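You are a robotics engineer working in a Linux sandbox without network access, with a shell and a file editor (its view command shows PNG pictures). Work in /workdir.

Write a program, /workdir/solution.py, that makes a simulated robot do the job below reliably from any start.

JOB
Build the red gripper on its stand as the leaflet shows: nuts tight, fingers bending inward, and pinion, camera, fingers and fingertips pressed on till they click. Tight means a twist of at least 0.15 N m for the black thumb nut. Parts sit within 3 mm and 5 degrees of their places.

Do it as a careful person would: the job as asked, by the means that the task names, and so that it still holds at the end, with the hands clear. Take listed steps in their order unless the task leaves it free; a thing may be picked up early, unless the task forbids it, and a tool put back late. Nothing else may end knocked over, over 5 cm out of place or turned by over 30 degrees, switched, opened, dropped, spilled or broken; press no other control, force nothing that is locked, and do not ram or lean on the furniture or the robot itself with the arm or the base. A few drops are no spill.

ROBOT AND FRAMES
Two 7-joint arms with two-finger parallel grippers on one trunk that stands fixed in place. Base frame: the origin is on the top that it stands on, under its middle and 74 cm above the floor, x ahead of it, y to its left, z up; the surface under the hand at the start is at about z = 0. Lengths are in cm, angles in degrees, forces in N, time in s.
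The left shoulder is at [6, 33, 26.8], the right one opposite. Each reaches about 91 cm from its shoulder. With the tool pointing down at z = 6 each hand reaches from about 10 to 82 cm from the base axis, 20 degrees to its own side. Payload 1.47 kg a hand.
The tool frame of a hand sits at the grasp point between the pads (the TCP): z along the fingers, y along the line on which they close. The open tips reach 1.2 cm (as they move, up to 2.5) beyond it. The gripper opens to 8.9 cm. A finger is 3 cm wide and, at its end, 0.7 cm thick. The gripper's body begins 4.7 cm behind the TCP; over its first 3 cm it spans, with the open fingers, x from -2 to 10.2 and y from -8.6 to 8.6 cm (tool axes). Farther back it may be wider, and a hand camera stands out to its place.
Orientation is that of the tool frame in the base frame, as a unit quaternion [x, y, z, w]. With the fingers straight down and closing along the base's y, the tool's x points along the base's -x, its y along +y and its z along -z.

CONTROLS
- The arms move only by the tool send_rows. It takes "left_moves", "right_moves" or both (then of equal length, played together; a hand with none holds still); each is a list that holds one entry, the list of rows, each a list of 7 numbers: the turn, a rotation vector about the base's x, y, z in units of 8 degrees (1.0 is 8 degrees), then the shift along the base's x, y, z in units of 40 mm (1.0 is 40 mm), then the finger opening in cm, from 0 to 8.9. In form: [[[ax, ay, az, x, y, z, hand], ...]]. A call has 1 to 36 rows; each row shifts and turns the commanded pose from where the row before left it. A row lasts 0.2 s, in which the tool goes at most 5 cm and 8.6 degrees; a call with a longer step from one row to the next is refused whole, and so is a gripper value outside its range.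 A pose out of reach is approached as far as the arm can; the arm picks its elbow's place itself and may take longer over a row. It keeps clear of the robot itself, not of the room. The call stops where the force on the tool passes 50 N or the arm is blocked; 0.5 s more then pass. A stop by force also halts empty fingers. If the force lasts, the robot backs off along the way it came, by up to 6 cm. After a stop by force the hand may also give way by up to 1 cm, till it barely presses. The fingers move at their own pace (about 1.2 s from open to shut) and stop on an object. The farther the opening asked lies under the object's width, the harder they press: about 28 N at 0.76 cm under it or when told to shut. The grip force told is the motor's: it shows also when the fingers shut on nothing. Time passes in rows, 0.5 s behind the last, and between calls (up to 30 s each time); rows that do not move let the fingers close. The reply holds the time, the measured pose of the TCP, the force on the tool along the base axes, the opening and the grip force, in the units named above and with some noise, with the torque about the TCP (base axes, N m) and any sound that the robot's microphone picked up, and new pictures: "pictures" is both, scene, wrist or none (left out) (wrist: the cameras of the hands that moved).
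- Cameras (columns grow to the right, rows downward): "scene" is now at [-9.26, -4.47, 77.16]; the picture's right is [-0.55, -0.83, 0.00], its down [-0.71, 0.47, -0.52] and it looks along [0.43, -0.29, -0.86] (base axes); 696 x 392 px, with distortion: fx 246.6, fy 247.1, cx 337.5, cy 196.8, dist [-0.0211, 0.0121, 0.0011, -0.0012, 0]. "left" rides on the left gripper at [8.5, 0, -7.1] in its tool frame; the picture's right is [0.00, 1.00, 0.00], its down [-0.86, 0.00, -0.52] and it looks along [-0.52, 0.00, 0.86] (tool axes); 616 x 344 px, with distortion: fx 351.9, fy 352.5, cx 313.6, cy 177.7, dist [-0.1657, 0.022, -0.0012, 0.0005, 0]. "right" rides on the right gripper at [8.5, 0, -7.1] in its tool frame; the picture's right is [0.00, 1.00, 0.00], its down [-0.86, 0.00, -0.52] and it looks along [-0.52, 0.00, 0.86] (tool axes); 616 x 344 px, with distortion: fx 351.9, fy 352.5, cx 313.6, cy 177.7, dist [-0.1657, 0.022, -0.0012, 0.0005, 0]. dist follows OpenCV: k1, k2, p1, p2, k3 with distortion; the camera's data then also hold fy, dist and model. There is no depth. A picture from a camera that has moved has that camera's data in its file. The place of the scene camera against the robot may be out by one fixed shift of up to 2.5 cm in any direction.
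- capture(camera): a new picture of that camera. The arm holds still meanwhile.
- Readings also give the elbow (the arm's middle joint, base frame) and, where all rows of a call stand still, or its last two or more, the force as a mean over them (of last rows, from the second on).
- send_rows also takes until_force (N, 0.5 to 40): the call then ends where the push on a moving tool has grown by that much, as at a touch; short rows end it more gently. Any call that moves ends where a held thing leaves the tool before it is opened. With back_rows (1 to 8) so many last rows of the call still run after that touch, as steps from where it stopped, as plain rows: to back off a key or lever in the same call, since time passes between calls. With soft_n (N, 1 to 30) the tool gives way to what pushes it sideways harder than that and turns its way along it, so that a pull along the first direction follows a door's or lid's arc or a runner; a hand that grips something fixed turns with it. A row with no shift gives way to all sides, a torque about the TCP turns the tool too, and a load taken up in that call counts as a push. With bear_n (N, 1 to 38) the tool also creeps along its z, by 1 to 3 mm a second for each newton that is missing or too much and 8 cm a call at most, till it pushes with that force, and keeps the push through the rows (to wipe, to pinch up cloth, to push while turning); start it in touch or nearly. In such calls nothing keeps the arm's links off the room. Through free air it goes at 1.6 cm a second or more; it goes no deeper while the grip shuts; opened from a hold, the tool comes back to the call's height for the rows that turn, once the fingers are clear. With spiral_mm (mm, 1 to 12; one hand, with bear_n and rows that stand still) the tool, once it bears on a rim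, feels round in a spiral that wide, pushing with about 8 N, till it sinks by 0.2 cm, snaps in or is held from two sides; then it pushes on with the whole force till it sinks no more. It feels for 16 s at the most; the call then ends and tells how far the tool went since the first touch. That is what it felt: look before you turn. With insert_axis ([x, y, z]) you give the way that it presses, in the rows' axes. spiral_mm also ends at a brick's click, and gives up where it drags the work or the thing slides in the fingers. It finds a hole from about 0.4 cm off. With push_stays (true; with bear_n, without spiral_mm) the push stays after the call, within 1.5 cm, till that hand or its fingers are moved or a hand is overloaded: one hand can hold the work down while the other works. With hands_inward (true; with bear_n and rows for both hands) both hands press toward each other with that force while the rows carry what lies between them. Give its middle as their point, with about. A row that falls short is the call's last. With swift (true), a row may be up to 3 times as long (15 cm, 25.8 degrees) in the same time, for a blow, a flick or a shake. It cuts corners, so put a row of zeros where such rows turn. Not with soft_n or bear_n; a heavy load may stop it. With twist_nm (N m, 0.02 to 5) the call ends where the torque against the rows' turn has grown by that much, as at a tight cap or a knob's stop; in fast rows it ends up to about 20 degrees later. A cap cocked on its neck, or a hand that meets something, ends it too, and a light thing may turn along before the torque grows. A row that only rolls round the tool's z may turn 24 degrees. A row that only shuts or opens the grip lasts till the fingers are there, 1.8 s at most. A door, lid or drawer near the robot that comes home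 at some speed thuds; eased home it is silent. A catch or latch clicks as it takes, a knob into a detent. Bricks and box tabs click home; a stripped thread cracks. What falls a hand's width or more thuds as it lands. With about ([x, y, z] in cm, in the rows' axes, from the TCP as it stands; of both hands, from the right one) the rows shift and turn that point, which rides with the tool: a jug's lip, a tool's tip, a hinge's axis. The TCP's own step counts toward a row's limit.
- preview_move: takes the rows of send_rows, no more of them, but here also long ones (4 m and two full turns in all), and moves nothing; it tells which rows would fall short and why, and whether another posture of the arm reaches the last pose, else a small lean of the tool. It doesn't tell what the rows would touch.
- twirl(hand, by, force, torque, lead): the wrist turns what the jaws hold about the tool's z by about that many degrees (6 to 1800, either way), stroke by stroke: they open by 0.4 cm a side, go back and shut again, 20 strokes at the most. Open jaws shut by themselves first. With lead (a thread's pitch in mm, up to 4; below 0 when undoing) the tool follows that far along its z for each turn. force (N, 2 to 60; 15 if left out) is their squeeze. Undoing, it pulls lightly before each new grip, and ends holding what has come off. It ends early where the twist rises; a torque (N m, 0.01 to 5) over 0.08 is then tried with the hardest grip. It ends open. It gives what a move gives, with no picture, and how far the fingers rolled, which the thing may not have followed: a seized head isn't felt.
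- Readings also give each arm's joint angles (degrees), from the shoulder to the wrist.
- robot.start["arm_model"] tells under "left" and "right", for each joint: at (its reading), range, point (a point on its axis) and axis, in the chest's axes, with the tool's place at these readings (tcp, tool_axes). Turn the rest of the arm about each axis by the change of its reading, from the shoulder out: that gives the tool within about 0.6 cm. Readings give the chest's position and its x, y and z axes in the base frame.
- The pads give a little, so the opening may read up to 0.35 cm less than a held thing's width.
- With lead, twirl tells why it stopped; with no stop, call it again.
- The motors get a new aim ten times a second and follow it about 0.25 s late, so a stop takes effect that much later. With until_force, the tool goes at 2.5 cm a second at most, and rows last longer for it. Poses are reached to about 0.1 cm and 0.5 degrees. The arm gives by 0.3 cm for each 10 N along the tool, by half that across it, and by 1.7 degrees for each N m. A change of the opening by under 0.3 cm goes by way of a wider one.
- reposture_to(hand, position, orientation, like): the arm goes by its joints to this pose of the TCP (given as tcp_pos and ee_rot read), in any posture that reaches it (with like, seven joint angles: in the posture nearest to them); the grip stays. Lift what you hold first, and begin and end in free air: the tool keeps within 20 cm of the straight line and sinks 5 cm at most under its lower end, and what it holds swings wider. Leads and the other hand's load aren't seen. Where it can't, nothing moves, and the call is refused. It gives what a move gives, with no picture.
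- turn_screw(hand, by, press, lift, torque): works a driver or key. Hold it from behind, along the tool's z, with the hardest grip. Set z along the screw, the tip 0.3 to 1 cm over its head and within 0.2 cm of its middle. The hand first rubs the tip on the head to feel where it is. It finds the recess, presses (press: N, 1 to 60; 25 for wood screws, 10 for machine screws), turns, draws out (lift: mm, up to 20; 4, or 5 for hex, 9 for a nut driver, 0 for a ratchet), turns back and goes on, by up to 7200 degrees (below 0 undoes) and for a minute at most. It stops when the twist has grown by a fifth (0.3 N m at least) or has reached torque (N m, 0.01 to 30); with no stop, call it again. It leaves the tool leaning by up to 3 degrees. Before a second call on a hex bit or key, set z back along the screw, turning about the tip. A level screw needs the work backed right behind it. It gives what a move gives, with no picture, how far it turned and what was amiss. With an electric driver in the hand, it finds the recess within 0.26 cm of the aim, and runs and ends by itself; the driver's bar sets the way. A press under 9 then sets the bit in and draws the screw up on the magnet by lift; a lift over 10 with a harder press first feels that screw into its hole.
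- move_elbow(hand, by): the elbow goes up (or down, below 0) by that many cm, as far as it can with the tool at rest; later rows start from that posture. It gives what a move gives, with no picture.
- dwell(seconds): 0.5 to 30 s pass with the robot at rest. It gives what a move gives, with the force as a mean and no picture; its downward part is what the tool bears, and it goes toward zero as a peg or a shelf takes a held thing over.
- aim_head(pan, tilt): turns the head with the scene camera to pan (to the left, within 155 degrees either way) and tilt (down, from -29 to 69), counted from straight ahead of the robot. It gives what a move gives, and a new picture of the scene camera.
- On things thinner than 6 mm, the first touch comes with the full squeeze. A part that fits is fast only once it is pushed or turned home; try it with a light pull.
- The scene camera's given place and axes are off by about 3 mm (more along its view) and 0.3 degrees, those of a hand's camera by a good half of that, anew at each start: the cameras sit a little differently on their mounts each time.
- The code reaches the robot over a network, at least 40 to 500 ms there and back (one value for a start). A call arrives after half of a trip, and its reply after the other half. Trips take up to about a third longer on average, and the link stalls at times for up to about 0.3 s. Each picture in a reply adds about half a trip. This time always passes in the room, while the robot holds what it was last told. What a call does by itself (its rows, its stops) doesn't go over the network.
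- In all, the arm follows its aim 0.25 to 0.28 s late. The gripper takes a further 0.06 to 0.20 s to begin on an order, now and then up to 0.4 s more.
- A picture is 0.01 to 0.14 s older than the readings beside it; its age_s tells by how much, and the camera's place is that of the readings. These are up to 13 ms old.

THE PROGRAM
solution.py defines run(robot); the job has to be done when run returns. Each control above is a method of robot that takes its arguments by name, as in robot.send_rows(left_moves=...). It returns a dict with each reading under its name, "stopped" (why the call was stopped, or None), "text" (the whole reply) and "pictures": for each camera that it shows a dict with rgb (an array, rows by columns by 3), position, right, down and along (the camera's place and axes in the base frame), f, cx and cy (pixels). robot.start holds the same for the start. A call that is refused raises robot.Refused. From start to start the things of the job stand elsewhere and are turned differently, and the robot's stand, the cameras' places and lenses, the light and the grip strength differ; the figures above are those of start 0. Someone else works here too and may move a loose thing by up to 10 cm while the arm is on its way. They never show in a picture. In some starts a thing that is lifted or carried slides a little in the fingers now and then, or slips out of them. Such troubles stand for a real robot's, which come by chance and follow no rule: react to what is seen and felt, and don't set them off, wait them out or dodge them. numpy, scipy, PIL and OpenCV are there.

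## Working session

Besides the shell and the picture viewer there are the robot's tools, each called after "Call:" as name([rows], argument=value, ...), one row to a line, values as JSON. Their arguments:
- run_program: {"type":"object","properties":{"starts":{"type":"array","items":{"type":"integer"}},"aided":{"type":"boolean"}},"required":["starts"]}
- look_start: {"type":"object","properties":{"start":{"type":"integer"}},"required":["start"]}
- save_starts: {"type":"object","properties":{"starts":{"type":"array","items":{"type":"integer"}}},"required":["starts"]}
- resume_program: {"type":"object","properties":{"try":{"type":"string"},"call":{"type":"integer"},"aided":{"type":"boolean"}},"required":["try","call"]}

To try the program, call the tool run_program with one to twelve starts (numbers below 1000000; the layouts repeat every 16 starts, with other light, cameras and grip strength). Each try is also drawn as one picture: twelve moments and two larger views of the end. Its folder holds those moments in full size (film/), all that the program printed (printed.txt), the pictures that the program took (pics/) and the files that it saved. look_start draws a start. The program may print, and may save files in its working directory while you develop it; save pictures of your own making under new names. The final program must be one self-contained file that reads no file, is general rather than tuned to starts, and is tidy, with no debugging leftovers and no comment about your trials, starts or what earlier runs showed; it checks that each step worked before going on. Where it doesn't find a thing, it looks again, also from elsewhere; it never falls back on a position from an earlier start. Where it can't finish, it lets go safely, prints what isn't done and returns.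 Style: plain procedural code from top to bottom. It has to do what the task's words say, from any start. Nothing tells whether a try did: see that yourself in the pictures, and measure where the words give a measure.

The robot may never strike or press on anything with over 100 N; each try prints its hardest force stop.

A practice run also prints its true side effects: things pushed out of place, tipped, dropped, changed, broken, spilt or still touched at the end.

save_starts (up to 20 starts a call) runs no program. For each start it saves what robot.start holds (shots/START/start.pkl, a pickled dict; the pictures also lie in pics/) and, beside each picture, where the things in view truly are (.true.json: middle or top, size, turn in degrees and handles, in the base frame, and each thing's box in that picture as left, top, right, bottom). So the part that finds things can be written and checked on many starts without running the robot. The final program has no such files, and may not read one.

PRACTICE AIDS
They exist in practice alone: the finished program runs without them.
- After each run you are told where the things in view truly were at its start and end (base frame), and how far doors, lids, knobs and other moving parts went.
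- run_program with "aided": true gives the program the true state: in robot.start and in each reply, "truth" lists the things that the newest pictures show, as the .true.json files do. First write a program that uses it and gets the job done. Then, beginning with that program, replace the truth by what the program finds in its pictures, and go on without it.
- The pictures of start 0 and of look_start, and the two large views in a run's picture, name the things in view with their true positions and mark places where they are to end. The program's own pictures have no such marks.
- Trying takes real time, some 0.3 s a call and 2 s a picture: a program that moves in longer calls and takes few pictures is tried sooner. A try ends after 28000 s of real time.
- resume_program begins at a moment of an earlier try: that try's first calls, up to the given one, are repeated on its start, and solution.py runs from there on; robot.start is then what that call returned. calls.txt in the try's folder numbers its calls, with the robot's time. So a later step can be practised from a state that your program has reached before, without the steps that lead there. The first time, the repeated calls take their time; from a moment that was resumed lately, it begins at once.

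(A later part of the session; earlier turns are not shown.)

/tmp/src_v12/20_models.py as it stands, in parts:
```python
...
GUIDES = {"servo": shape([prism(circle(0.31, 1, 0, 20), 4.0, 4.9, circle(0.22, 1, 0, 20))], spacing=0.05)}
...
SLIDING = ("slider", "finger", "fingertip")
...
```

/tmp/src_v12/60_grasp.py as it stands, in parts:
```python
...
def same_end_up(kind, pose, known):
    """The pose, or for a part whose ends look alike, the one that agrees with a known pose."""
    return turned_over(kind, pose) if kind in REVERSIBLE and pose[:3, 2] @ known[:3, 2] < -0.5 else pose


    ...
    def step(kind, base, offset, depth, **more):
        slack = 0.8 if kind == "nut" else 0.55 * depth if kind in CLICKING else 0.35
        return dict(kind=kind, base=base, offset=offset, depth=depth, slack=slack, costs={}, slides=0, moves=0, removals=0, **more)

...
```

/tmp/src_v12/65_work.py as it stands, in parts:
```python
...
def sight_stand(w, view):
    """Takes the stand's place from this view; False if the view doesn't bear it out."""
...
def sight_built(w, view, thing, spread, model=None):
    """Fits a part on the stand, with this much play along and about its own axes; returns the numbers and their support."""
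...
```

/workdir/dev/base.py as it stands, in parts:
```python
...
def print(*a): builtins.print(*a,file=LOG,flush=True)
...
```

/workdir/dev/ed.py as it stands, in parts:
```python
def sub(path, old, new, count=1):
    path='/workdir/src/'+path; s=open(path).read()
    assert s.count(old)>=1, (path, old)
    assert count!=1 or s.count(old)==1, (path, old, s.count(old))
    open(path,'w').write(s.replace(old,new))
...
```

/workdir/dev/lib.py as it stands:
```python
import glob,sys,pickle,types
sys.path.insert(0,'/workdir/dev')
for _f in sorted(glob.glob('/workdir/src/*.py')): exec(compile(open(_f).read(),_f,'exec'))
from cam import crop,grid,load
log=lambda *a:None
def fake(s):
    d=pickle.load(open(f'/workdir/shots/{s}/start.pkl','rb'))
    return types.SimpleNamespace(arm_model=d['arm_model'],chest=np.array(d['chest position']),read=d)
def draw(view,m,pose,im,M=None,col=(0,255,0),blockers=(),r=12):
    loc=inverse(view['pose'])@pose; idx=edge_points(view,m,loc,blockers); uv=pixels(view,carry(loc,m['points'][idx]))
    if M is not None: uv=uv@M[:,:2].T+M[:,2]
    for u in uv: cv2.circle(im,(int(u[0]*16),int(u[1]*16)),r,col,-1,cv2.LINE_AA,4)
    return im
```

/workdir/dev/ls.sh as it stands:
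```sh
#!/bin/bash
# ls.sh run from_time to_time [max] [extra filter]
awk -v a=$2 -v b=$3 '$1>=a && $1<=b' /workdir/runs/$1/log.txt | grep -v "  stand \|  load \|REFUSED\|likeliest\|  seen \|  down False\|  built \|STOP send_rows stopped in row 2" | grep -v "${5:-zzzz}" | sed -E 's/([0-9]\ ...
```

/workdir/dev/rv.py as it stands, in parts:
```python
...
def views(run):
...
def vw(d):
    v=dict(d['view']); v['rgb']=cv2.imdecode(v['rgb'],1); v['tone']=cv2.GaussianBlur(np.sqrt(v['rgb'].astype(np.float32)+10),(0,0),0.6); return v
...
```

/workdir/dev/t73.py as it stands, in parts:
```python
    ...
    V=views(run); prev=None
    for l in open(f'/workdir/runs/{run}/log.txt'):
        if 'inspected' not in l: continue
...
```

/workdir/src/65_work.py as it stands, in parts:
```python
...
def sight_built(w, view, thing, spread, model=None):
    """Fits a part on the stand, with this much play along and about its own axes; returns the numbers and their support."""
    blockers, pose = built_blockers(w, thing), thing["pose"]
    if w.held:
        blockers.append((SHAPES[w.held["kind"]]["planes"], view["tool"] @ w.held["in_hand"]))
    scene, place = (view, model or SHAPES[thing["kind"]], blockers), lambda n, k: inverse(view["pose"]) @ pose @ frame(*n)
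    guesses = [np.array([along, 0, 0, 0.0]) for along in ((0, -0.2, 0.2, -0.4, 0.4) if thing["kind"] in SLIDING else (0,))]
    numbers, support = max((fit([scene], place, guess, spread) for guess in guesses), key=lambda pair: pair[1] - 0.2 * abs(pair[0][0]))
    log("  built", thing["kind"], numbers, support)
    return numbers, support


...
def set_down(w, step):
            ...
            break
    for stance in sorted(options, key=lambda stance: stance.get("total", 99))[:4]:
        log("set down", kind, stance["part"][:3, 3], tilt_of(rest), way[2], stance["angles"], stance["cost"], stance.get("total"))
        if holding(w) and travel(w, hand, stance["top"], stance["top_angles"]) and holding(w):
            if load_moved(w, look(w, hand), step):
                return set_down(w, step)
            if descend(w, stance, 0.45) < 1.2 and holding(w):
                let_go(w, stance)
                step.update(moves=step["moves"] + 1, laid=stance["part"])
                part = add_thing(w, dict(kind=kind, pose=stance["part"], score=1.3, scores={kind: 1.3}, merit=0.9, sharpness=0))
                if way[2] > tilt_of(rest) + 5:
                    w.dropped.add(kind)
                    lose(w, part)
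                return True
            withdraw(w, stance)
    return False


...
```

```bash
cd /workdir && dev/ls.sh 037_start110 1375 1445 60 | cut -c1-200; dev/ls.sh 037_start110 1567 1616 60 | cut -c1-200; dev/ls.sh 037_start110 2400 2530 60 | cut -c1-200
```

```text
1375 #531 peer pinion [-6. 58. 0.43] True
1375 #531 fetch pinion left [-6.01 57.93] 0.00 1.20 (0 0 0 0 0) [-116 -9 0 168 0 21 158] True 8.33 4.00
1386 #536 grip 1.98 28.30 (0.00 -0.30 -0.70)
1389 #538 bring [19.63 7.11 14.97] [ 62 -22 0 163 0 39 62] 4.48 0.38
1400 #545 sink 4 [ 0.02 -0.05 0.76] (0.10 -0.50 0.40) (-0.02 0.01 0.01) True 
1410 #546 spiral [0.42 0.01 0.24] (left joints allow a turn about the tool's z of: [280.0, -160.0] the left tool went since the first t
1412 #547 sink 12 [ 0. -0.02 0.24] (-0.10 0.70 0.40) (0.02 0.04 -0.01) True 
1422 #553 down True [-0.15 -0.12 0.98]
1422 #553 pressed 
1423 #555 fastened False True
1434 #560 set down pinion [-6. 58. 0.86] 180.00 180.00 [-115 -9 0 167 0 22 -26] -1.86 48.18
1443 #564 SLID False [ 0.27 0. -0.05 -0. -49.45 -0. ] 0.73
1443 #564 set down pinion [-5.82 58.39 0.95] 90.00 122.00 [-101 10 0 143 -22 57 -18] -2.33 19.24
1567 #613 peer pinion [-6. 58. 0.43] True
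1567 #613 fetch pinion left [-6.17 57.95] 0.00 1.10 (0 0 0 0 0) [-116 -9 0 168 0 21 151] True 8.32 4.00
1578 #618 grip 1.93 28.10 (-0.10 0.60 -0.30)
1580 #620 bring [19.51 7.07 15.02] [ 63 -22 0 163 0 39 63] 4.32 0.43
1592 #627 sink 4 [ 0.02 -0.03 0.77] (-0.30 -0.70 0.60) (0.01 -0.01 -0.04) True 
1600 #628 spiral [-0.14 -0.16 0.13] (left joints allow a turn about the tool's z of: [280.0, -160.0] the left tool went since the first
1602 #629 sink 12 [ 0.04 -0.08 0.09] (0.30 0.60 0.20) (0.02 -0.03 -0.02) True 
1614 #635 down True [ 0.14 -0.00 0.12]
1614 #635 pressed 
1615 #637 fastened False True
2405 #889 grip 1.88 28.10 (0.80 -0.10 1.00)
2408 #891 set down pinion [ 14. -10. 0.] 0.00 42.40 [ 57 33 0 117 52 70 -156] -1.03 -6.92
2430 #897 down True [ 0.14 0.10 -0.09]
2450 #906 astray? pinion [14.03 -9.92 0.49] [0.04 0.00 0.99] 1.23 0.54 2 14
2484 #916 inspected pinion [14.03 -9.91 0.47] [-0. -0. 1.] 0.73 4
2484 #916 fetch pinion left [14.03 -9.91] 0.00 1.30 (0 0 0 0 0) [ 79 15 0 136 0 29 1] True 12.30 4.00
2496 #919 perched [0.01 0.00] 0.45
2504 #921 grip 1.91 28.20 (0.40 0.20 0.60)
2507 #923 bring [19.51 7.18 15.01] [ 62 -22 0 163 0 39 62] 4.28 0.44
2517 #929 sink 4 [0.00 0.03 0.03] (-0.30 0.90 0.60) (0.01 0.00 0.02) True heard: snap
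2520 #932 fastened True True
2520 #932 === STEP 8 slider cpu 707.86
2520 #932 END
```

```bash
cd /workdir && grep -E "^(13[789][0-9]|14[0-2][0-9]) " runs/037_start110/log.txt | cut -c1-170; echo; grep -E "^(15[789][0-9]|16[01][0-9]) " runs/037_start110/log.txt | cut -c1-170; echo;  grep -E "^(11[2-6][0-9]) " runs/037_start110/log.txt | cut -c1-170; python3 dev/rv.py 037_start110:536,537,542,544,555
```

```text
1375 #531   peer pinion [-6.   58.    0.43] True
1375 #531 fetch pinion left [-6.011 57.935] 0.000 1.202 (0 0 0 0 0) [-116   -9    0  168    0   21  158] True 8.338 4.000
1380 #534   seen (([-6.007 57.977] 1.093 0.568))
1385 #535   down False [-0.024 -0.169 -0.064]
1386 #536   grip 1.980 28.300 (0.000 -0.300 -0.700)
1386 #537   load pinion [ 0.182 -0.007  0.    -0.     0.     0.   ] 0.451
1389 #538 bring [19.639  7.119 14.971] [ 62 -22   0 163   0  39  62] 4.486 0.382
1396 #542   stand [19.33   7.108  0.019] [ 0.024  0.001  0.019  0.003 -0.001 -0.024] 0.701
1396 #542   built servo [ 0.033  0.003 -0.     0.   ] 0.420
1396 #542   load pinion [-0.006  0.    -0.     0.     0.    -0.   ] 0.489
1397 #544   stand [19.329  7.104  0.047] [ 0.004 -0.001  0.047  0.    -0.001 -0.018] 0.628
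1397 #544   load pinion [-0.017  0.    -0.    -0.     0.    -0.   ] 0.485
1400 #545   sink 4 [ 0.027 -0.059  0.768] (0.100 -0.500 0.400) (-0.020 0.010 0.010) True 
1410 #546 STOP send_rows stopped in row 2 (left hand): it sank and bears again, or is held from two sides; the commanded pose is now the measured one
1410 #546   spiral [0.427 0.011 0.248]  (left joints allow a turn about the tool's z of: [280.0, -160.0] the left tool went since the first touch: [0.36, 0.17, -0.54] sto
1412 #547   sink 12 [ 0.    -0.02   0.248] (-0.100 0.700 0.400) (0.020 0.040 -0.010) True 
1415 #550   stand [19.32   7.125  0.027] [-0.021 -0.009  0.027  0.002 -0.     0.012] 0.678
1415 #550   built pinion [ 0.044  0.071 -0.     0.   ] 0.347
1422 #553   down True [-0.15  -0.129  0.983]
1422 #553   pressed 
1423 #555   stand [19.287  7.107  0.035] [ 0.017 -0.033  0.035 -0.001  0.001  0.002] 0.610
1423 #555   built pinion [ 0.05   0.107 -0.    -0.   ] 0.328
1423 #555   fastened False True

1571 #616   seen (([-6.222 58.007] 0.970 0.558))
1576 #617   down False [ 0.001 -0.049 -0.024]
1578 #618   grip 1.930 28.100 (-0.100 0.600 -0.300)
1578 #619   load pinion [ 0.105  0.012  0.     0.    -0.    -0.   ] 0.468
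1580 #620 bring [19.515  7.073 15.028] [ 63 -22   0 163   0  39  63] 4.320 0.438
1587 #624   stand [19.296  7.134  0.025] [-0.027  0.009  0.025  0.001 -0.    -0.006] 0.621
1587 #624   built servo [-0.056 -0.021  0.    -0.   ] 0.439
1587 #624   load pinion [-0.005  0.    -0.    -0.     0.    -0.   ] 0.499
1589 #626   stand [19.312  7.113  0.043] [ 0.022  0.015  0.043 -0.001  0.001 -0.027] 0.591
1589 #626   load pinion [-0.007  0.    -0.    -0.     0.    -0.   ] 0.508
1592 #627   sink 4 [ 0.02  -0.035  0.779] (-0.300 -0.700 0.600) (0.010 -0.010 -0.040) True 
1600 #628 STOP send_rows stopped in row 2 (left hand): it sank and bears again, or is held from two sides; the commanded pose is now the measured one
1600 #628   spiral [-0.14  -0.165  0.139]  (left joints allow a turn about the tool's z of: [280.0, -160.0] the left tool went since the first touch: [-0.21, -0.03, -0.63
1602 #629   sink 12 [ 0.04  -0.08   0.099] (0.300 0.600 0.200) (0.020 -0.030 -0.020) True 
1606 #632   stand [19.313  7.107  0.013] [ 0.006  0.002  0.013 -0.001 -0.     0.08 ] 0.591
1606 #632   built pinion [ 0.005 -0.087  0.     0.   ] 0.467
1614 #635   down True [ 0.145 -0.003  0.127]
1614 #635   pressed 
1615 #637   stand [19.302  7.118  0.028] [-0.012 -0.011  0.028 -0.001  0.001 -0.016] 0.616
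1615 #637   built pinion [-0.008 -0.07   0.    -0.   ] 0.442
1615 #637   fastened False True

1122 #427   seen (([-6.149 58.128] 1.190 0.572))
1128 #428   down False [ 0.009 -0.022  0.056]
1129 #429   grip 1.970 28.000 (0.000 -0.500 0.400)
1129 #430   load pinion [0.114 0.01  0.    0.    0.    0.   ] 0.431
1132 #431 bring [19.299  7.088 15.069] [  63  -22    0  163    0   39 -117] 4.162 0.509
1141 #435   stand [19.314  7.153  0.022] [-0.05  -0.008  0.022 -0.003 -0.     0.035] 0.567
1141 #435   built servo [0.013 0.033 0.    0.   ] 0.732
1141 #435   load pinion [-0.002  0.    -0.     0.     0.    -0.   ] 0.521
1143 #437   stand [19.323  7.157  0.035] [-0.005  0.009  0.035 -0.004 -0.     0.063] 0.635
1143 #437   load pinion [-0.003  0.     0.     0.    -0.     0.   ] 0.445
1148 #438   sink 4 [-0.024  0.076 -0.053] (-0.100 0.800 -0.100) (-0.030 -0.020 0.030) True 
1150 #439   sink 12 [ 0.02  -0.02  -0.053] (0.100 0.100 -0.200) (0.010 -0.010 -0.010) True 
1153 #442   stand [19.317  7.154  0.02 ] [ 0.003 -0.006  0.02  -0.002  0.    -0.049] 0.568
1153 #442   built pinion [-0.008 -0.053 -0.     0.   ] 0.542
1161 #445   down True [ 0.128 -0.052  0.131]
1161 #445   pressed 
1163 #447   stand [19.329  7.133  0.011] [ 0.021  0.011  0.011  0.    -0.    -0.017] 0.666
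1163 #447   built pinion [0. 0. 0. 0.] 0.000
1163 #447   fastened False FalseTraceback (most recent call last):
  File "/workdir/dev/rv.py", line 34, in <module>
    r,ns=a.split(':'); ims+=show(r,map(int,ns.split(',')))
                            ~~~~^^^^^^^^^^^^^^^^^^^^^^^^^^
  File "/workdir/dev/rv.py", line 25, in show
    d=V[n]; v=vw(d); im=v['rgb'][:,:,::-1].copy()
      ~^^^
KeyError: 536
```

```bash
cd /workdir && cat dev/rv.py | head -40; python3 dev/rv.py 037_start110:537,544,626,928; grep -E "^(54[2-4]|62[4-6]|92[5-8]|43[5-7]) TRUTH" runs/037_start110/texts.txt | python3 -c "
import sys,ast
for l in sys.stdin:
    p=l.split(' ',2)
    print(p[0],[(t['name'],t['centre']) for t in ast.literal_eval(p[2]) if 'pinion' in t['name'] or 'servo' in t['name']])
"; grep -E "^(249|25[01])[0-9] " runs/037_start110/log.txt | cut -c1-170
```

```text
exec(open('/workdir/dev/lib.py').read())
import zlib,time
np.set_printoptions(precision=3,suppress=True,linewidth=200)
def views(run):
    out={}
    for name in glob.glob(f'/workdir/runs/{run}/views*.pkl'):
        f=open(name,'rb')
        while True:
            try: d=pickle.load(f)
            except Exception: break
            out[d['n']]=d
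    return out
def vw(d):
    v=dict(d['view']); v['rgb']=cv2.imdecode(v['rgb'],1); v['tone']=cv2.GaussianBlur(np.sqrt(v['rgb'].astype(np.float32)+10),(0,0),0.6); return v
def state(run,step):
    w,steps=state0(run,step); w.favoured=None; return w,steps
def state0(run,step):
    w,steps,n,_=pickle.loads(zlib.decompress(open(glob.glob(f'/workdir/runs/{run}/cp{step}_*.pkl')[0],'rb').read())); return w,steps
def zoom(v,P,half,size=300,gamma=.75):
    uv=project(v,np.array(P,float)); k=size/2/(half*v['focal'][0]/norm(v['pose'][:3,3]-P)); M=np.array([[-k,0,size/2+k*uv[0]],[0,-k,size/2+k*uv[1]]])
    return np.uint8(255*(cv2.warpAffine(v['rgb'][:,:,::-1],M,(size,size),flags=cv2.INTER_CUBIC)/255.)**gamma),M
def show(run,ns,cols=2,over=True):
    V=views(run); ims=[]
    for n in ns:
        d=V[n]; v=vw(d); im=v['rgb'][:,:,::-1].copy()
        if over:
            for k,p,b in d['things']:
                if not b: draw(v,SHAPES[k],p,im,r=6)
        im=im[::-1,::-1].copy(); cv2.putText(im,f'{run} #{n}',(3,14),0,.5,(0,0,255),1); ims.append(im)
    return ims
if __name__=='__main__' and sys.argv[0].endswith('rv.py'):
    ims=[]
    for a in sys.argv[1:]:
        r,ns=a.split(':'); ims+=show(r,map(int,ns.split(',')))
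    cv2.imwrite('/workdir/v/a.png',grid(ims,2))
435 [('servo motor', [19.4, 8.0, 4.9]), ('brass pinion', [19.3, 7.0, 12.7])]
437 [('servo motor', [19.4, 8.0, 4.9]), ('brass pinion', [19.3, 7.0, 8.4])]
542 [('servo motor', [19.3, 8.0, 4.9]), ('brass pinion', [19.6, 7.0, 12.6])]
544 [('servo motor', [19.3, 8.0, 4.9]), ('brass pinion', [19.5, 7.0, 8.3])]
624 [('servo motor', [19.2, 8.0, 4.9]), ('brass pinion', [19.5, 6.9, 12.7])]
626 [('servo motor', [19.2, 8.0, 4.9]), ('brass pinion', [19.5, 7.0, 8.4])]
926 [('servo motor', [19.3, 8.0, 4.9]), ('brass pinion', [19.5, 7.0, 12.7])]
928 [('servo motor', [19.3, 8.0, 4.9]), ('brass pinion', [19.4, 7.0, 8.3])]
2496 #919   stand [19.289  7.149  0.007] [-0.031 -0.013  0.007  0.    -0.001  0.043] 0.704
2496 #919   perched [0.013 0.009] 0.457
2496 #919   seen (([14.051 -9.878] 1.300 None))
2502 #920   down False [ 0.11  -0.033  0.004]
2504 #921   grip 1.910 28.200 (0.400 0.200 0.600)
2504 #922   load pinion [ 0.11   0.014  0.    -0.     0.     0.   ] 0.507
2507 #923 bring [19.514  7.182 15.011] [ 62 -22   0 163   0  39  62] 4.282 0.441
2510 #926   stand [19.327  7.12   0.027] [ 0.03   0.038  0.027  0.002 -0.    -0.103] 0.654
2510 #926   built servo [ 0.022 -0.16   0.    -0.   ] 0.701
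2510 #926   load pinion [-0.015  0.    -0.    -0.     0.    -0.   ] 0.508
2512 #928   stand [19.314  7.12   0.047] [-0.001 -0.013  0.047  0.     0.001  0.007] 0.609
2512 #928   load pinion [-0.015  0.    -0.    -0.     0.     0.   ] 0.489
2517 #929   sink 4 [0.001 0.038 0.037] (-0.300 0.900 0.600) (0.010 0.000 0.020) True heard: snap
```

View /workdir/v/a.png

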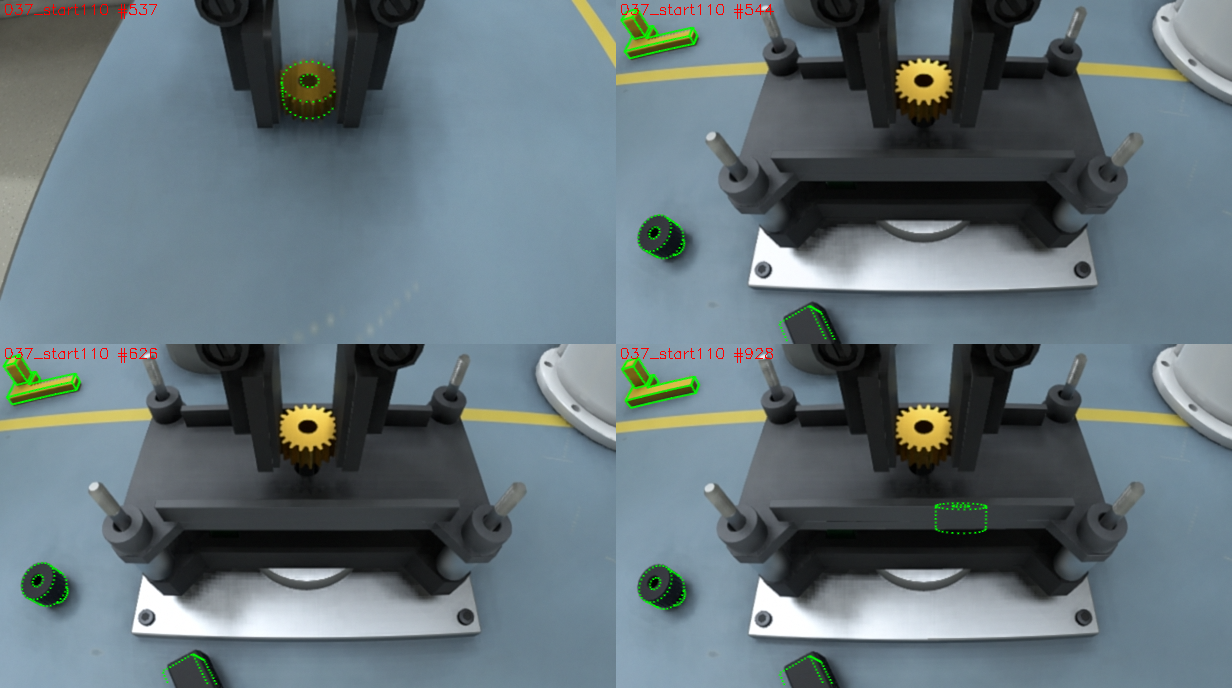

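```bash
cd /workdir && grep -n "def fit(" -A48 src/30_edges.py; grep -n "GUIDES" -B1 -A6 src/20_models.py; for r in runs/03[1-7]_* runs/02[23]_*; do awk -v r=$r '/STEP 7/{f=1} /STEP 8/{f=0} f&&/built servo/{s=$0} f&&/sink 4/{sub(/.*built servo/,"",s); t=$0; sub(/.*sink 4/,"",t); sub(/\].*/,"]",t); print r, s, t}' $r/log.txt 2>/dev/null; done | cut -c6-120
```

```text
81:def fit(scenes, place, guess, spread, reaches=(5, 3, 2, 1.5, 1.5)):
82-    """Adjusts the numbers in guess until the edges of the models lie on those in the pictures.
83-
84-    scenes lists (view, model, blockers); place(numbers, k) gives the model's pose in the k-th camera's frame.
85-    Returns the numbers and the share of the model's edges that the pictures bear out."""
86-    numbers, spread = np.array(guess, float), np.array(spread, float)
87-    support, shown = 0.0, {}
88-    for stage, reach in enumerate(reaches):
89-        blocks, misses, weights, lengths = [], [], [], []
90-        for k, (view, model, blockers) in enumerate(scenes):
91-            local = place(numbers, k)
92-            if stage % 2 == 0:
93-                shown[k] = edge_points(view, model, local, blockers)
94-            index = shown[k]
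95-            if len(index) < 4:
96-                continue
97-            spots, normal, offset, clear = match_edges(view, model, local, index, reach)
98-            moved = [pixels(view, carry(place(numbers + 1e-3 * unit, k), model["points"][index]))
99-                     for unit in np.eye(len(numbers))]
100-            blocks.append(np.einsum("pnj,nj->np", np.array(moved) - spots, normal) * 1e3)
101-            misses.append(offset)
102-            weights.append(clear * model["weights"][index])
103-            lengths.append(model["weights"][index])
104-        if not blocks:
105-            return numbers, 0.0
106-        slopes, misses, weights = np.vstack(blocks), np.concatenate(misses), np.concatenate(weights)
107-        step = np.zeros(len(numbers))
108-        for scale in (reach, 0.5 * reach, 0.35 * reach):
109-            trust = weights / (1 + ((misses - slopes @ step) / scale) ** 2) ** 2
110-            step = np.linalg.solve(slopes.T @ (slopes * trust[:, None]) + np.diag(spread ** -2),
111-                                   slopes.T @ (misses * trust) + (guess - numbers) / spread ** 2)
112-        numbers += step
113-        support = (weights * np.exp(-0.5 * ((misses - slopes @ step) / 0.7) ** 2)).sum() / np.concatenate(lengths).sum()
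114-    return numbers, support
115-
116-
117-def fit_standing(views, model, pose, blockers=(), spread=(1, 1, 20), reaches=(5, 3, 2, 1.5, 1.5)):
118-    """Fits the place and yaw of a thing that stands level."""
119-    backs = [inverse(view["pose"]) for view in views]
120-    moved = lambda n: frame(*(pose[:2, 3] + n[:2]), 0, n[2]) @ frame(*-pose[:2, 3]) @ pose
121-    numbers, support = fit([(view, model, blockers) for view in views], lambda n, k: backs[k] @ moved(n),
122-                           np.zeros(3), spread, reaches)
123-    return moved(numbers), support
124-
125-
57-# What shows of a built part where the next one goes onto it, if that is but a little of it.
58:GUIDES = {"servo": shape([prism(circle(0.31, 1, 0, 20), 4.0, 4.9, circle(0.22, 1, 0, 20))], spacing=0.05)}
59-ROUND = ("sleeve", "pinion", "nut", "camera", "brass nut")
60-TWO_WAY = ("driver", "deck", "cover", "fingertip")
61-PLATES = ("deck", "cover")
62-REVERSIBLE = ("sleeve", "pinion")
63-CLICKING = ("pinion", "camera", "finger", "fingertip")
64-SLIDING = ("slider", "finger", "fingertip")
031_start208  [ 0.    -0.052  0.    -0.   ] 0.714  [-0.056  0.033  0.122]
031_start209  [-0.001 -0.083  0.    -0.   ] 0.766  [-0.001 -0.034  0.073]
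031_start210  [-0.062 -0.005 -0.    -0.   ] 0.662  [ 0.006 -0.007  0.023]
031_start211  [-0.038 -0.01   0.    -0.   ] 0.542  [-0.04  -0.012  0.015]
031_start213  [-0.063 -0.046  0.    -0.   ] 0.696  [ 0.002 -0.045  0.091]
031_start214  [-0.024 -0.    -0.    -0.   ] 0.583  [-0.01  -0.008  0.084]
031_start215  [-0.042 -0.047  0.    -0.   ] 0.678  [0.044 0.036 0.074]
031_start216  [-0.036 -0.046  0.    -0.   ] 0.732  [-0.031  0.019  0.055]
031_start217  [-0.014 -0.008  0.    -0.   ] 0.704  [ 0.005 -0.012  0.047]
031_start219  [-0.004  0.093  0.     0.   ] 0.669  [ 0.073 -0.024  0.015]
036_start220  [-0.019  0.053  0.     0.   ] 0.698  [0.041 0.054 0.05 ]
036_start221  [ 0.049 -0.083  0.    -0.   ] 0.689  [-0.036 -0.035  0.019]
036_start222  [ 0.063 -0.092  0.    -0.   ] 0.641  [-0.022  0.008  0.03 ]
036_start223  [ 0.06  -0.073  0.    -0.   ] 0.740  [-0.052  0.018  0.034]
036_start224  [ 0.057 -0.07   0.    -0.   ] 0.660  [0.086 0.049 0.043]
036_start225  [ 0.076 -0.101  0.    -0.   ] 0.720  [ 0.021 -0.03   0.039]
036_start226  [-0.024 -0.021 -0.    -0.   ] 0.783  [ 0.122 -0.012  0.073]
036_start227  [-0.039 -0.028  0.    -0.   ] 0.774  [0.054 0.059 0.752]
036_start228  [ 0.004 -0.042  0.    -0.   ] 0.744  [0.031 0.06  0.051]
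036_start229  [-0.008 -0.099  0.    -0.   ] 0.711  [ 0.093 -0.043  0.085]
036_start230  [ 0.009 -0.013  0.    -0.   ] 0.629  [-0.047 -0.076  0.789]
036_start231  [ 0.062 -0.064  0.    -0.   ] 0.669  [-0.005  0.052  0.065]
037_start109  [ 0.067 -0.047  0.    -0.   ] 0.673  [0.046 0.063 0.019]
037_start109  [ 0.018 -0.002 -0.    -0.   ] 0.645  [-0.037 -0.001  0.014]
037_start109  [-0.036 -0.019  0.    -0.   ] 0.658  [ 0.071 -0.045 -0.018]
037_start109  [ 0.051  0.056 -0.     0.   ] 0.663  [ 0.001 -0.031  0.012]
037_start110  [0.013 0.033 0.    0.   ] 0.732  [-0.024  0.076 -0.053]
037_start110  [ 0.033  0.003 -0.     0.   ] 0.420  [ 0.027 -0.059  0.768]
037_start110  [-0.056 -0.021  0.    -0.   ] 0.439  [ 0.02  -0.035  0.779]
037_start110  [ 0.022 -0.16   0.    -0.   ] 0.701  [0.001 0.038 0.037]
037_start111  [-0.017 -0.125  0.    -0.   ] 0.730  [0.015 0.009 0.053]
037_start112  [ 0.051 -0.061  0.    -0.   ] 0.765  [0.032 0.006 0.072]
022_start16  [-0.005 -0.084  0.    -0.   ] 0.693  [ 0.014 -0.048  0.037]
022_start17  [ 0.017 -0.004  0.    -0.   ] 0.731  [ 0.041 -0.017  0.08 ]
022_start18  [-0.047 -0.093  0.    -0.   ] 0.671  [ 0.042 -0.03   0.039]
022_start19  [-0.043  0.034  0.     0.   ] 0.639  [-0.02  -0.012  0.046]
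022_start20  [ 0.005 -0.047  0.    -0.   ] 0.714  [-0.009 -0.01   0.074]
022_start21  [-0.027 -0.101  0.    -0.   ] 0.699  [0.021 0.012 0.068]
022_start22  [-0.001  0.063  0.     0.   ] 0.710  [ 0.024 -0.037  0.054]
022_start24  [ 0.058 -0.061  0.    -0.   ] 0.686  [ 0.022 -0.021  0.102]
022_start25  [-0.013 -0.08   0.    -0.   ] 0.717  [ 0.076 -0.067  0.07 ]
022_start27  [-0.01   0.029 -0.     0.   ] 0.780  [-0.006  0.013  0.112]
022_start30  [ 0.003 -0.118  0.    -0.   ] 0.624  [0.    0.047 0.058]
022_start31  [ 0.027 -0.044  0.    -0.   ] 0.827  [ 0.114 -0.107  0.81 ]
023_start26  [-0.033 -0.048  0.    -0.   ] 0.684  [-0.026 -0.052  0.036]
023_start28  [-0.078 -0.029  0.    -0.   ] 0.780  [-0.015 -0.049  0.008]
023_start29  [-0.053 -0.07   0.    -0.   ] 0.590  [-0.003 -0.009  0.067]
023_start32  [-0.065  0.06   0.     0.   ] 0.759  [ 0.011 -0.017  0.015]
023_start33  [ 0.032 -0.001  0.     0.   ] 0.734  [-0.007  0.035  0.046]
023_start34  [-0.043 -0.111  0.    -0.   ] 0.637  [ 0.087 -0.012  0.043]
023_start35  [0.002 0.04  0.    0.   ] 0.668  [ 0.023 -0.058  0.03 ]
023_start36  [ 0.06  -0.078  0.    -0.   ] 0.665  [-0.004 -0.021  0.074]
023_start37  [-0.071 -0.014  0.    -0.   ] 0.689  [-0.042  0.033  0.05 ]
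023_start47  [-0.041 -0.017  0.    -0.   ] 0.729  [0.016 0.002 0.07 ]
```

```bash
cd /workdir && cat > /tmp/e.py <<'EOF'
exec(open('/workdir/dev/ed.py').read())
sub(W, '''    guesses = [np.array([along, 0, 0, 0.0]) for along in ((0, -0.2, 0.2, -0.4, 0.4) if thing["kind"] in SLIDING else (0,))]
''', '''    alongs = (0, -0.2, 0.2, -0.4, 0.4) if thing["kind"] in SLIDING else (0, -0.13, 0.13) if model else (0,)
    guesses = [np.array([along, aside, 0, 0.0]) for along in alongs for aside in (alongs if model else (0,))]
''')
sub(W, '''                step.update(moves=step["moves"] + 1, laid=stance["part"])
''', '''                step.update(moves=step["moves"] + 1, laid=stance["pose"] @ in_hand)
''')
sub('60_grasp.py', '''pose[:3, 2] @ known[:3, 2] < -0.5 else pose''', '''pose[:3, 2] @ known[:3, 2] < -0.15 else pose''')
EOF
python3 /tmp/e.py; cat dev/lib.py | head -20; cat > dev/t82.py <<'EOF'
exec(open('/workdir/dev/rv.py').read().split("if __name__")[0])
import re
for run in sys.argv[1:]:
    L=open(f'/workdir/runs/{run}/log.txt').read().split('\n'); V=views(run); on=False
    for l in L:
        if 'STEP' in l: on='pinion' in l
        if on and 'built servo' in l:
            n=int(l.split()[1][1:]); d=V[n]; v=vw(d)
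            w=SimpleNamespace(things=[dict(kind=k,pose=p,built=b) for k,p,b in d['things'] if b],held=d['held'])
            w.stand=[t for t in w.things if t['kind']=='stand'][0]; sight_stand(w,v)
            s=[t for t in w.things if t['kind']=='servo'][0]
            a,b=sight_built(w,v,s,[.12,.08,1e-4,1e-4],GUIDES['servo'])
            print(run,l[l.index('['):],'->',a[:2],round(b,2))
EOF
python3 dev/t82.py 037_start110 037_start109 036_start227 036_start230 022_start31 031_start211 031_start214 023_start29 036_start225 036_start222
```

```text
import glob,sys,pickle,types
sys.path.insert(0,'/workdir/dev')
for _f in sorted(glob.glob('/workdir/src/*.py')): exec(compile(open(_f).read(),_f,'exec'))
from cam import crop,grid,load
log=lambda *a:None
def fake(s):
    d=pickle.load(open(f'/workdir/shots/{s}/start.pkl','rb'))
    return types.SimpleNamespace(arm_model=d['arm_model'],chest=np.array(d['chest position']),read=d)
def draw(view,m,pose,im,M=None,col=(0,255,0),blockers=(),r=12):
    loc=inverse(view['pose'])@pose; idx=edge_points(view,m,loc,blockers); uv=pixels(view,carry(loc,m['points'][idx]))
    if M is not None: uv=uv@M[:,:2].T+M[:,2]
    for u in uv: cv2.circle(im,(int(u[0]*16),int(u[1]*16)),r,col,-1,cv2.LINE_AA,4)
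    return im
037_start110 [0.013 0.033 0.    0.   ] 0.732 -> [0.009 0.042] 0.75
037_start110 [ 0.033  0.003 -0.     0.   ] 0.420 -> [-0.025 -0.241] 0.66
037_start110 [-0.056 -0.021  0.    -0.   ] 0.439 -> [-0.036 -0.257] 0.61
037_start110 [ 0.022 -0.16   0.    -0.   ] 0.701 -> [ 0.021 -0.175] 0.74
037_start109 [ 0.067 -0.047  0.    -0.   ] 0.673 -> [ 0.067 -0.047] 0.67
037_start109 [ 0.018 -0.002 -0.    -0.   ] 0.645 -> [0.015 0.01 ] 0.66
037_start109 [-0.036 -0.019  0.    -0.   ] 0.658 -> [-0.036 -0.019] 0.66
037_start109 [ 0.051  0.056 -0.     0.   ] 0.663 -> [0.073 0.078] 0.67
036_start227 [-0.039 -0.028  0.    -0.   ] 0.774 -> [-0.043 -0.027] 0.81
036_start230 [ 0.009 -0.013  0.    -0.   ] 0.629 -> [-0.005 -0.013] 0.63
022_start31 [ 0.027 -0.044  0.    -0.   ] 0.827 -> [ 0.023 -0.044] 0.84
031_start211 [-0.038 -0.01   0.    -0.   ] 0.542 -> [-0.038 -0.01 ] 0.54
031_start214 [-0.024 -0.    -0.    -0.   ] 0.583 -> [-0.018  0.001] 0.58Traceback (most recent call last):
  File "/workdir/dev/t82.py", line 8, in <module>
    n=int(l.split()[1][1:]); d=V[n]; v=vw(d)
                               ~^^^
KeyError: 208
```

```bash
cd /workdir && for r in runs/02[2-9]_* runs/03[0-6]_*; do awk -v r=$r '/=== STEP/{k=$6} /fastened False|fastened True False/{print r,k,$0}' $r/log.txt 2>/dev/null; done | cut -c6-100; echo; cat runs/02[23]_*/log.txt runs/03[16]_*/log.txt | grep -c "fastened"; cat runs/02[23]_*/log.txt runs/03[16]_*/log.txt | grep "pressed" | sort | cut -d' ' -f3- | sort | uniq -c; grep -n "def order" -A22 src/45_move.py
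```

```text
022_start31 nut 918 #301   fastened False True
026_start5 nut 805 #408   fastened True False
029_start108 pinion 915 #422   fastened False False
029_start108 pinion 969 #454   fastened False False
029_start108 pinion 1024 #486   fastened False False
031_start213 nut 1932 #418   fastened False True
036_start221 pinion 563 #272   fastened False True

885
      1   pressed 
      1   pressed heard: snap
3:def order(w, name, **arguments):
4-    reply = getattr(w.robot, name)(**arguments)
5-    w.read.update(reply)
6-    w.heard += "".join(line for line in reply["text"].splitlines() if line.startswith("heard"))
7-    return reply
8-
9-
10-def offset_of(w, hand):
11-    """How far the tool's place as its camera tells it lies from its reading."""
12-    return np.median(w.offsets[hand], axis=0)
13-
14-
15-def tool(w, hand):
16-    pose = np.eye(4)
17-    pose[:3, :3] = Rotation.from_quat(w.read[hand + "_ee_rot"]).as_matrix()
18-    pose[:3, 3] = w.read[hand + "_tcp_pos"] + offset_of(w, hand)
19-    return pose
20-
21-
22-def joints(w, hand):
23-    return np.array(w.read[hand + "_joint angles"], float)
24-
25-
```

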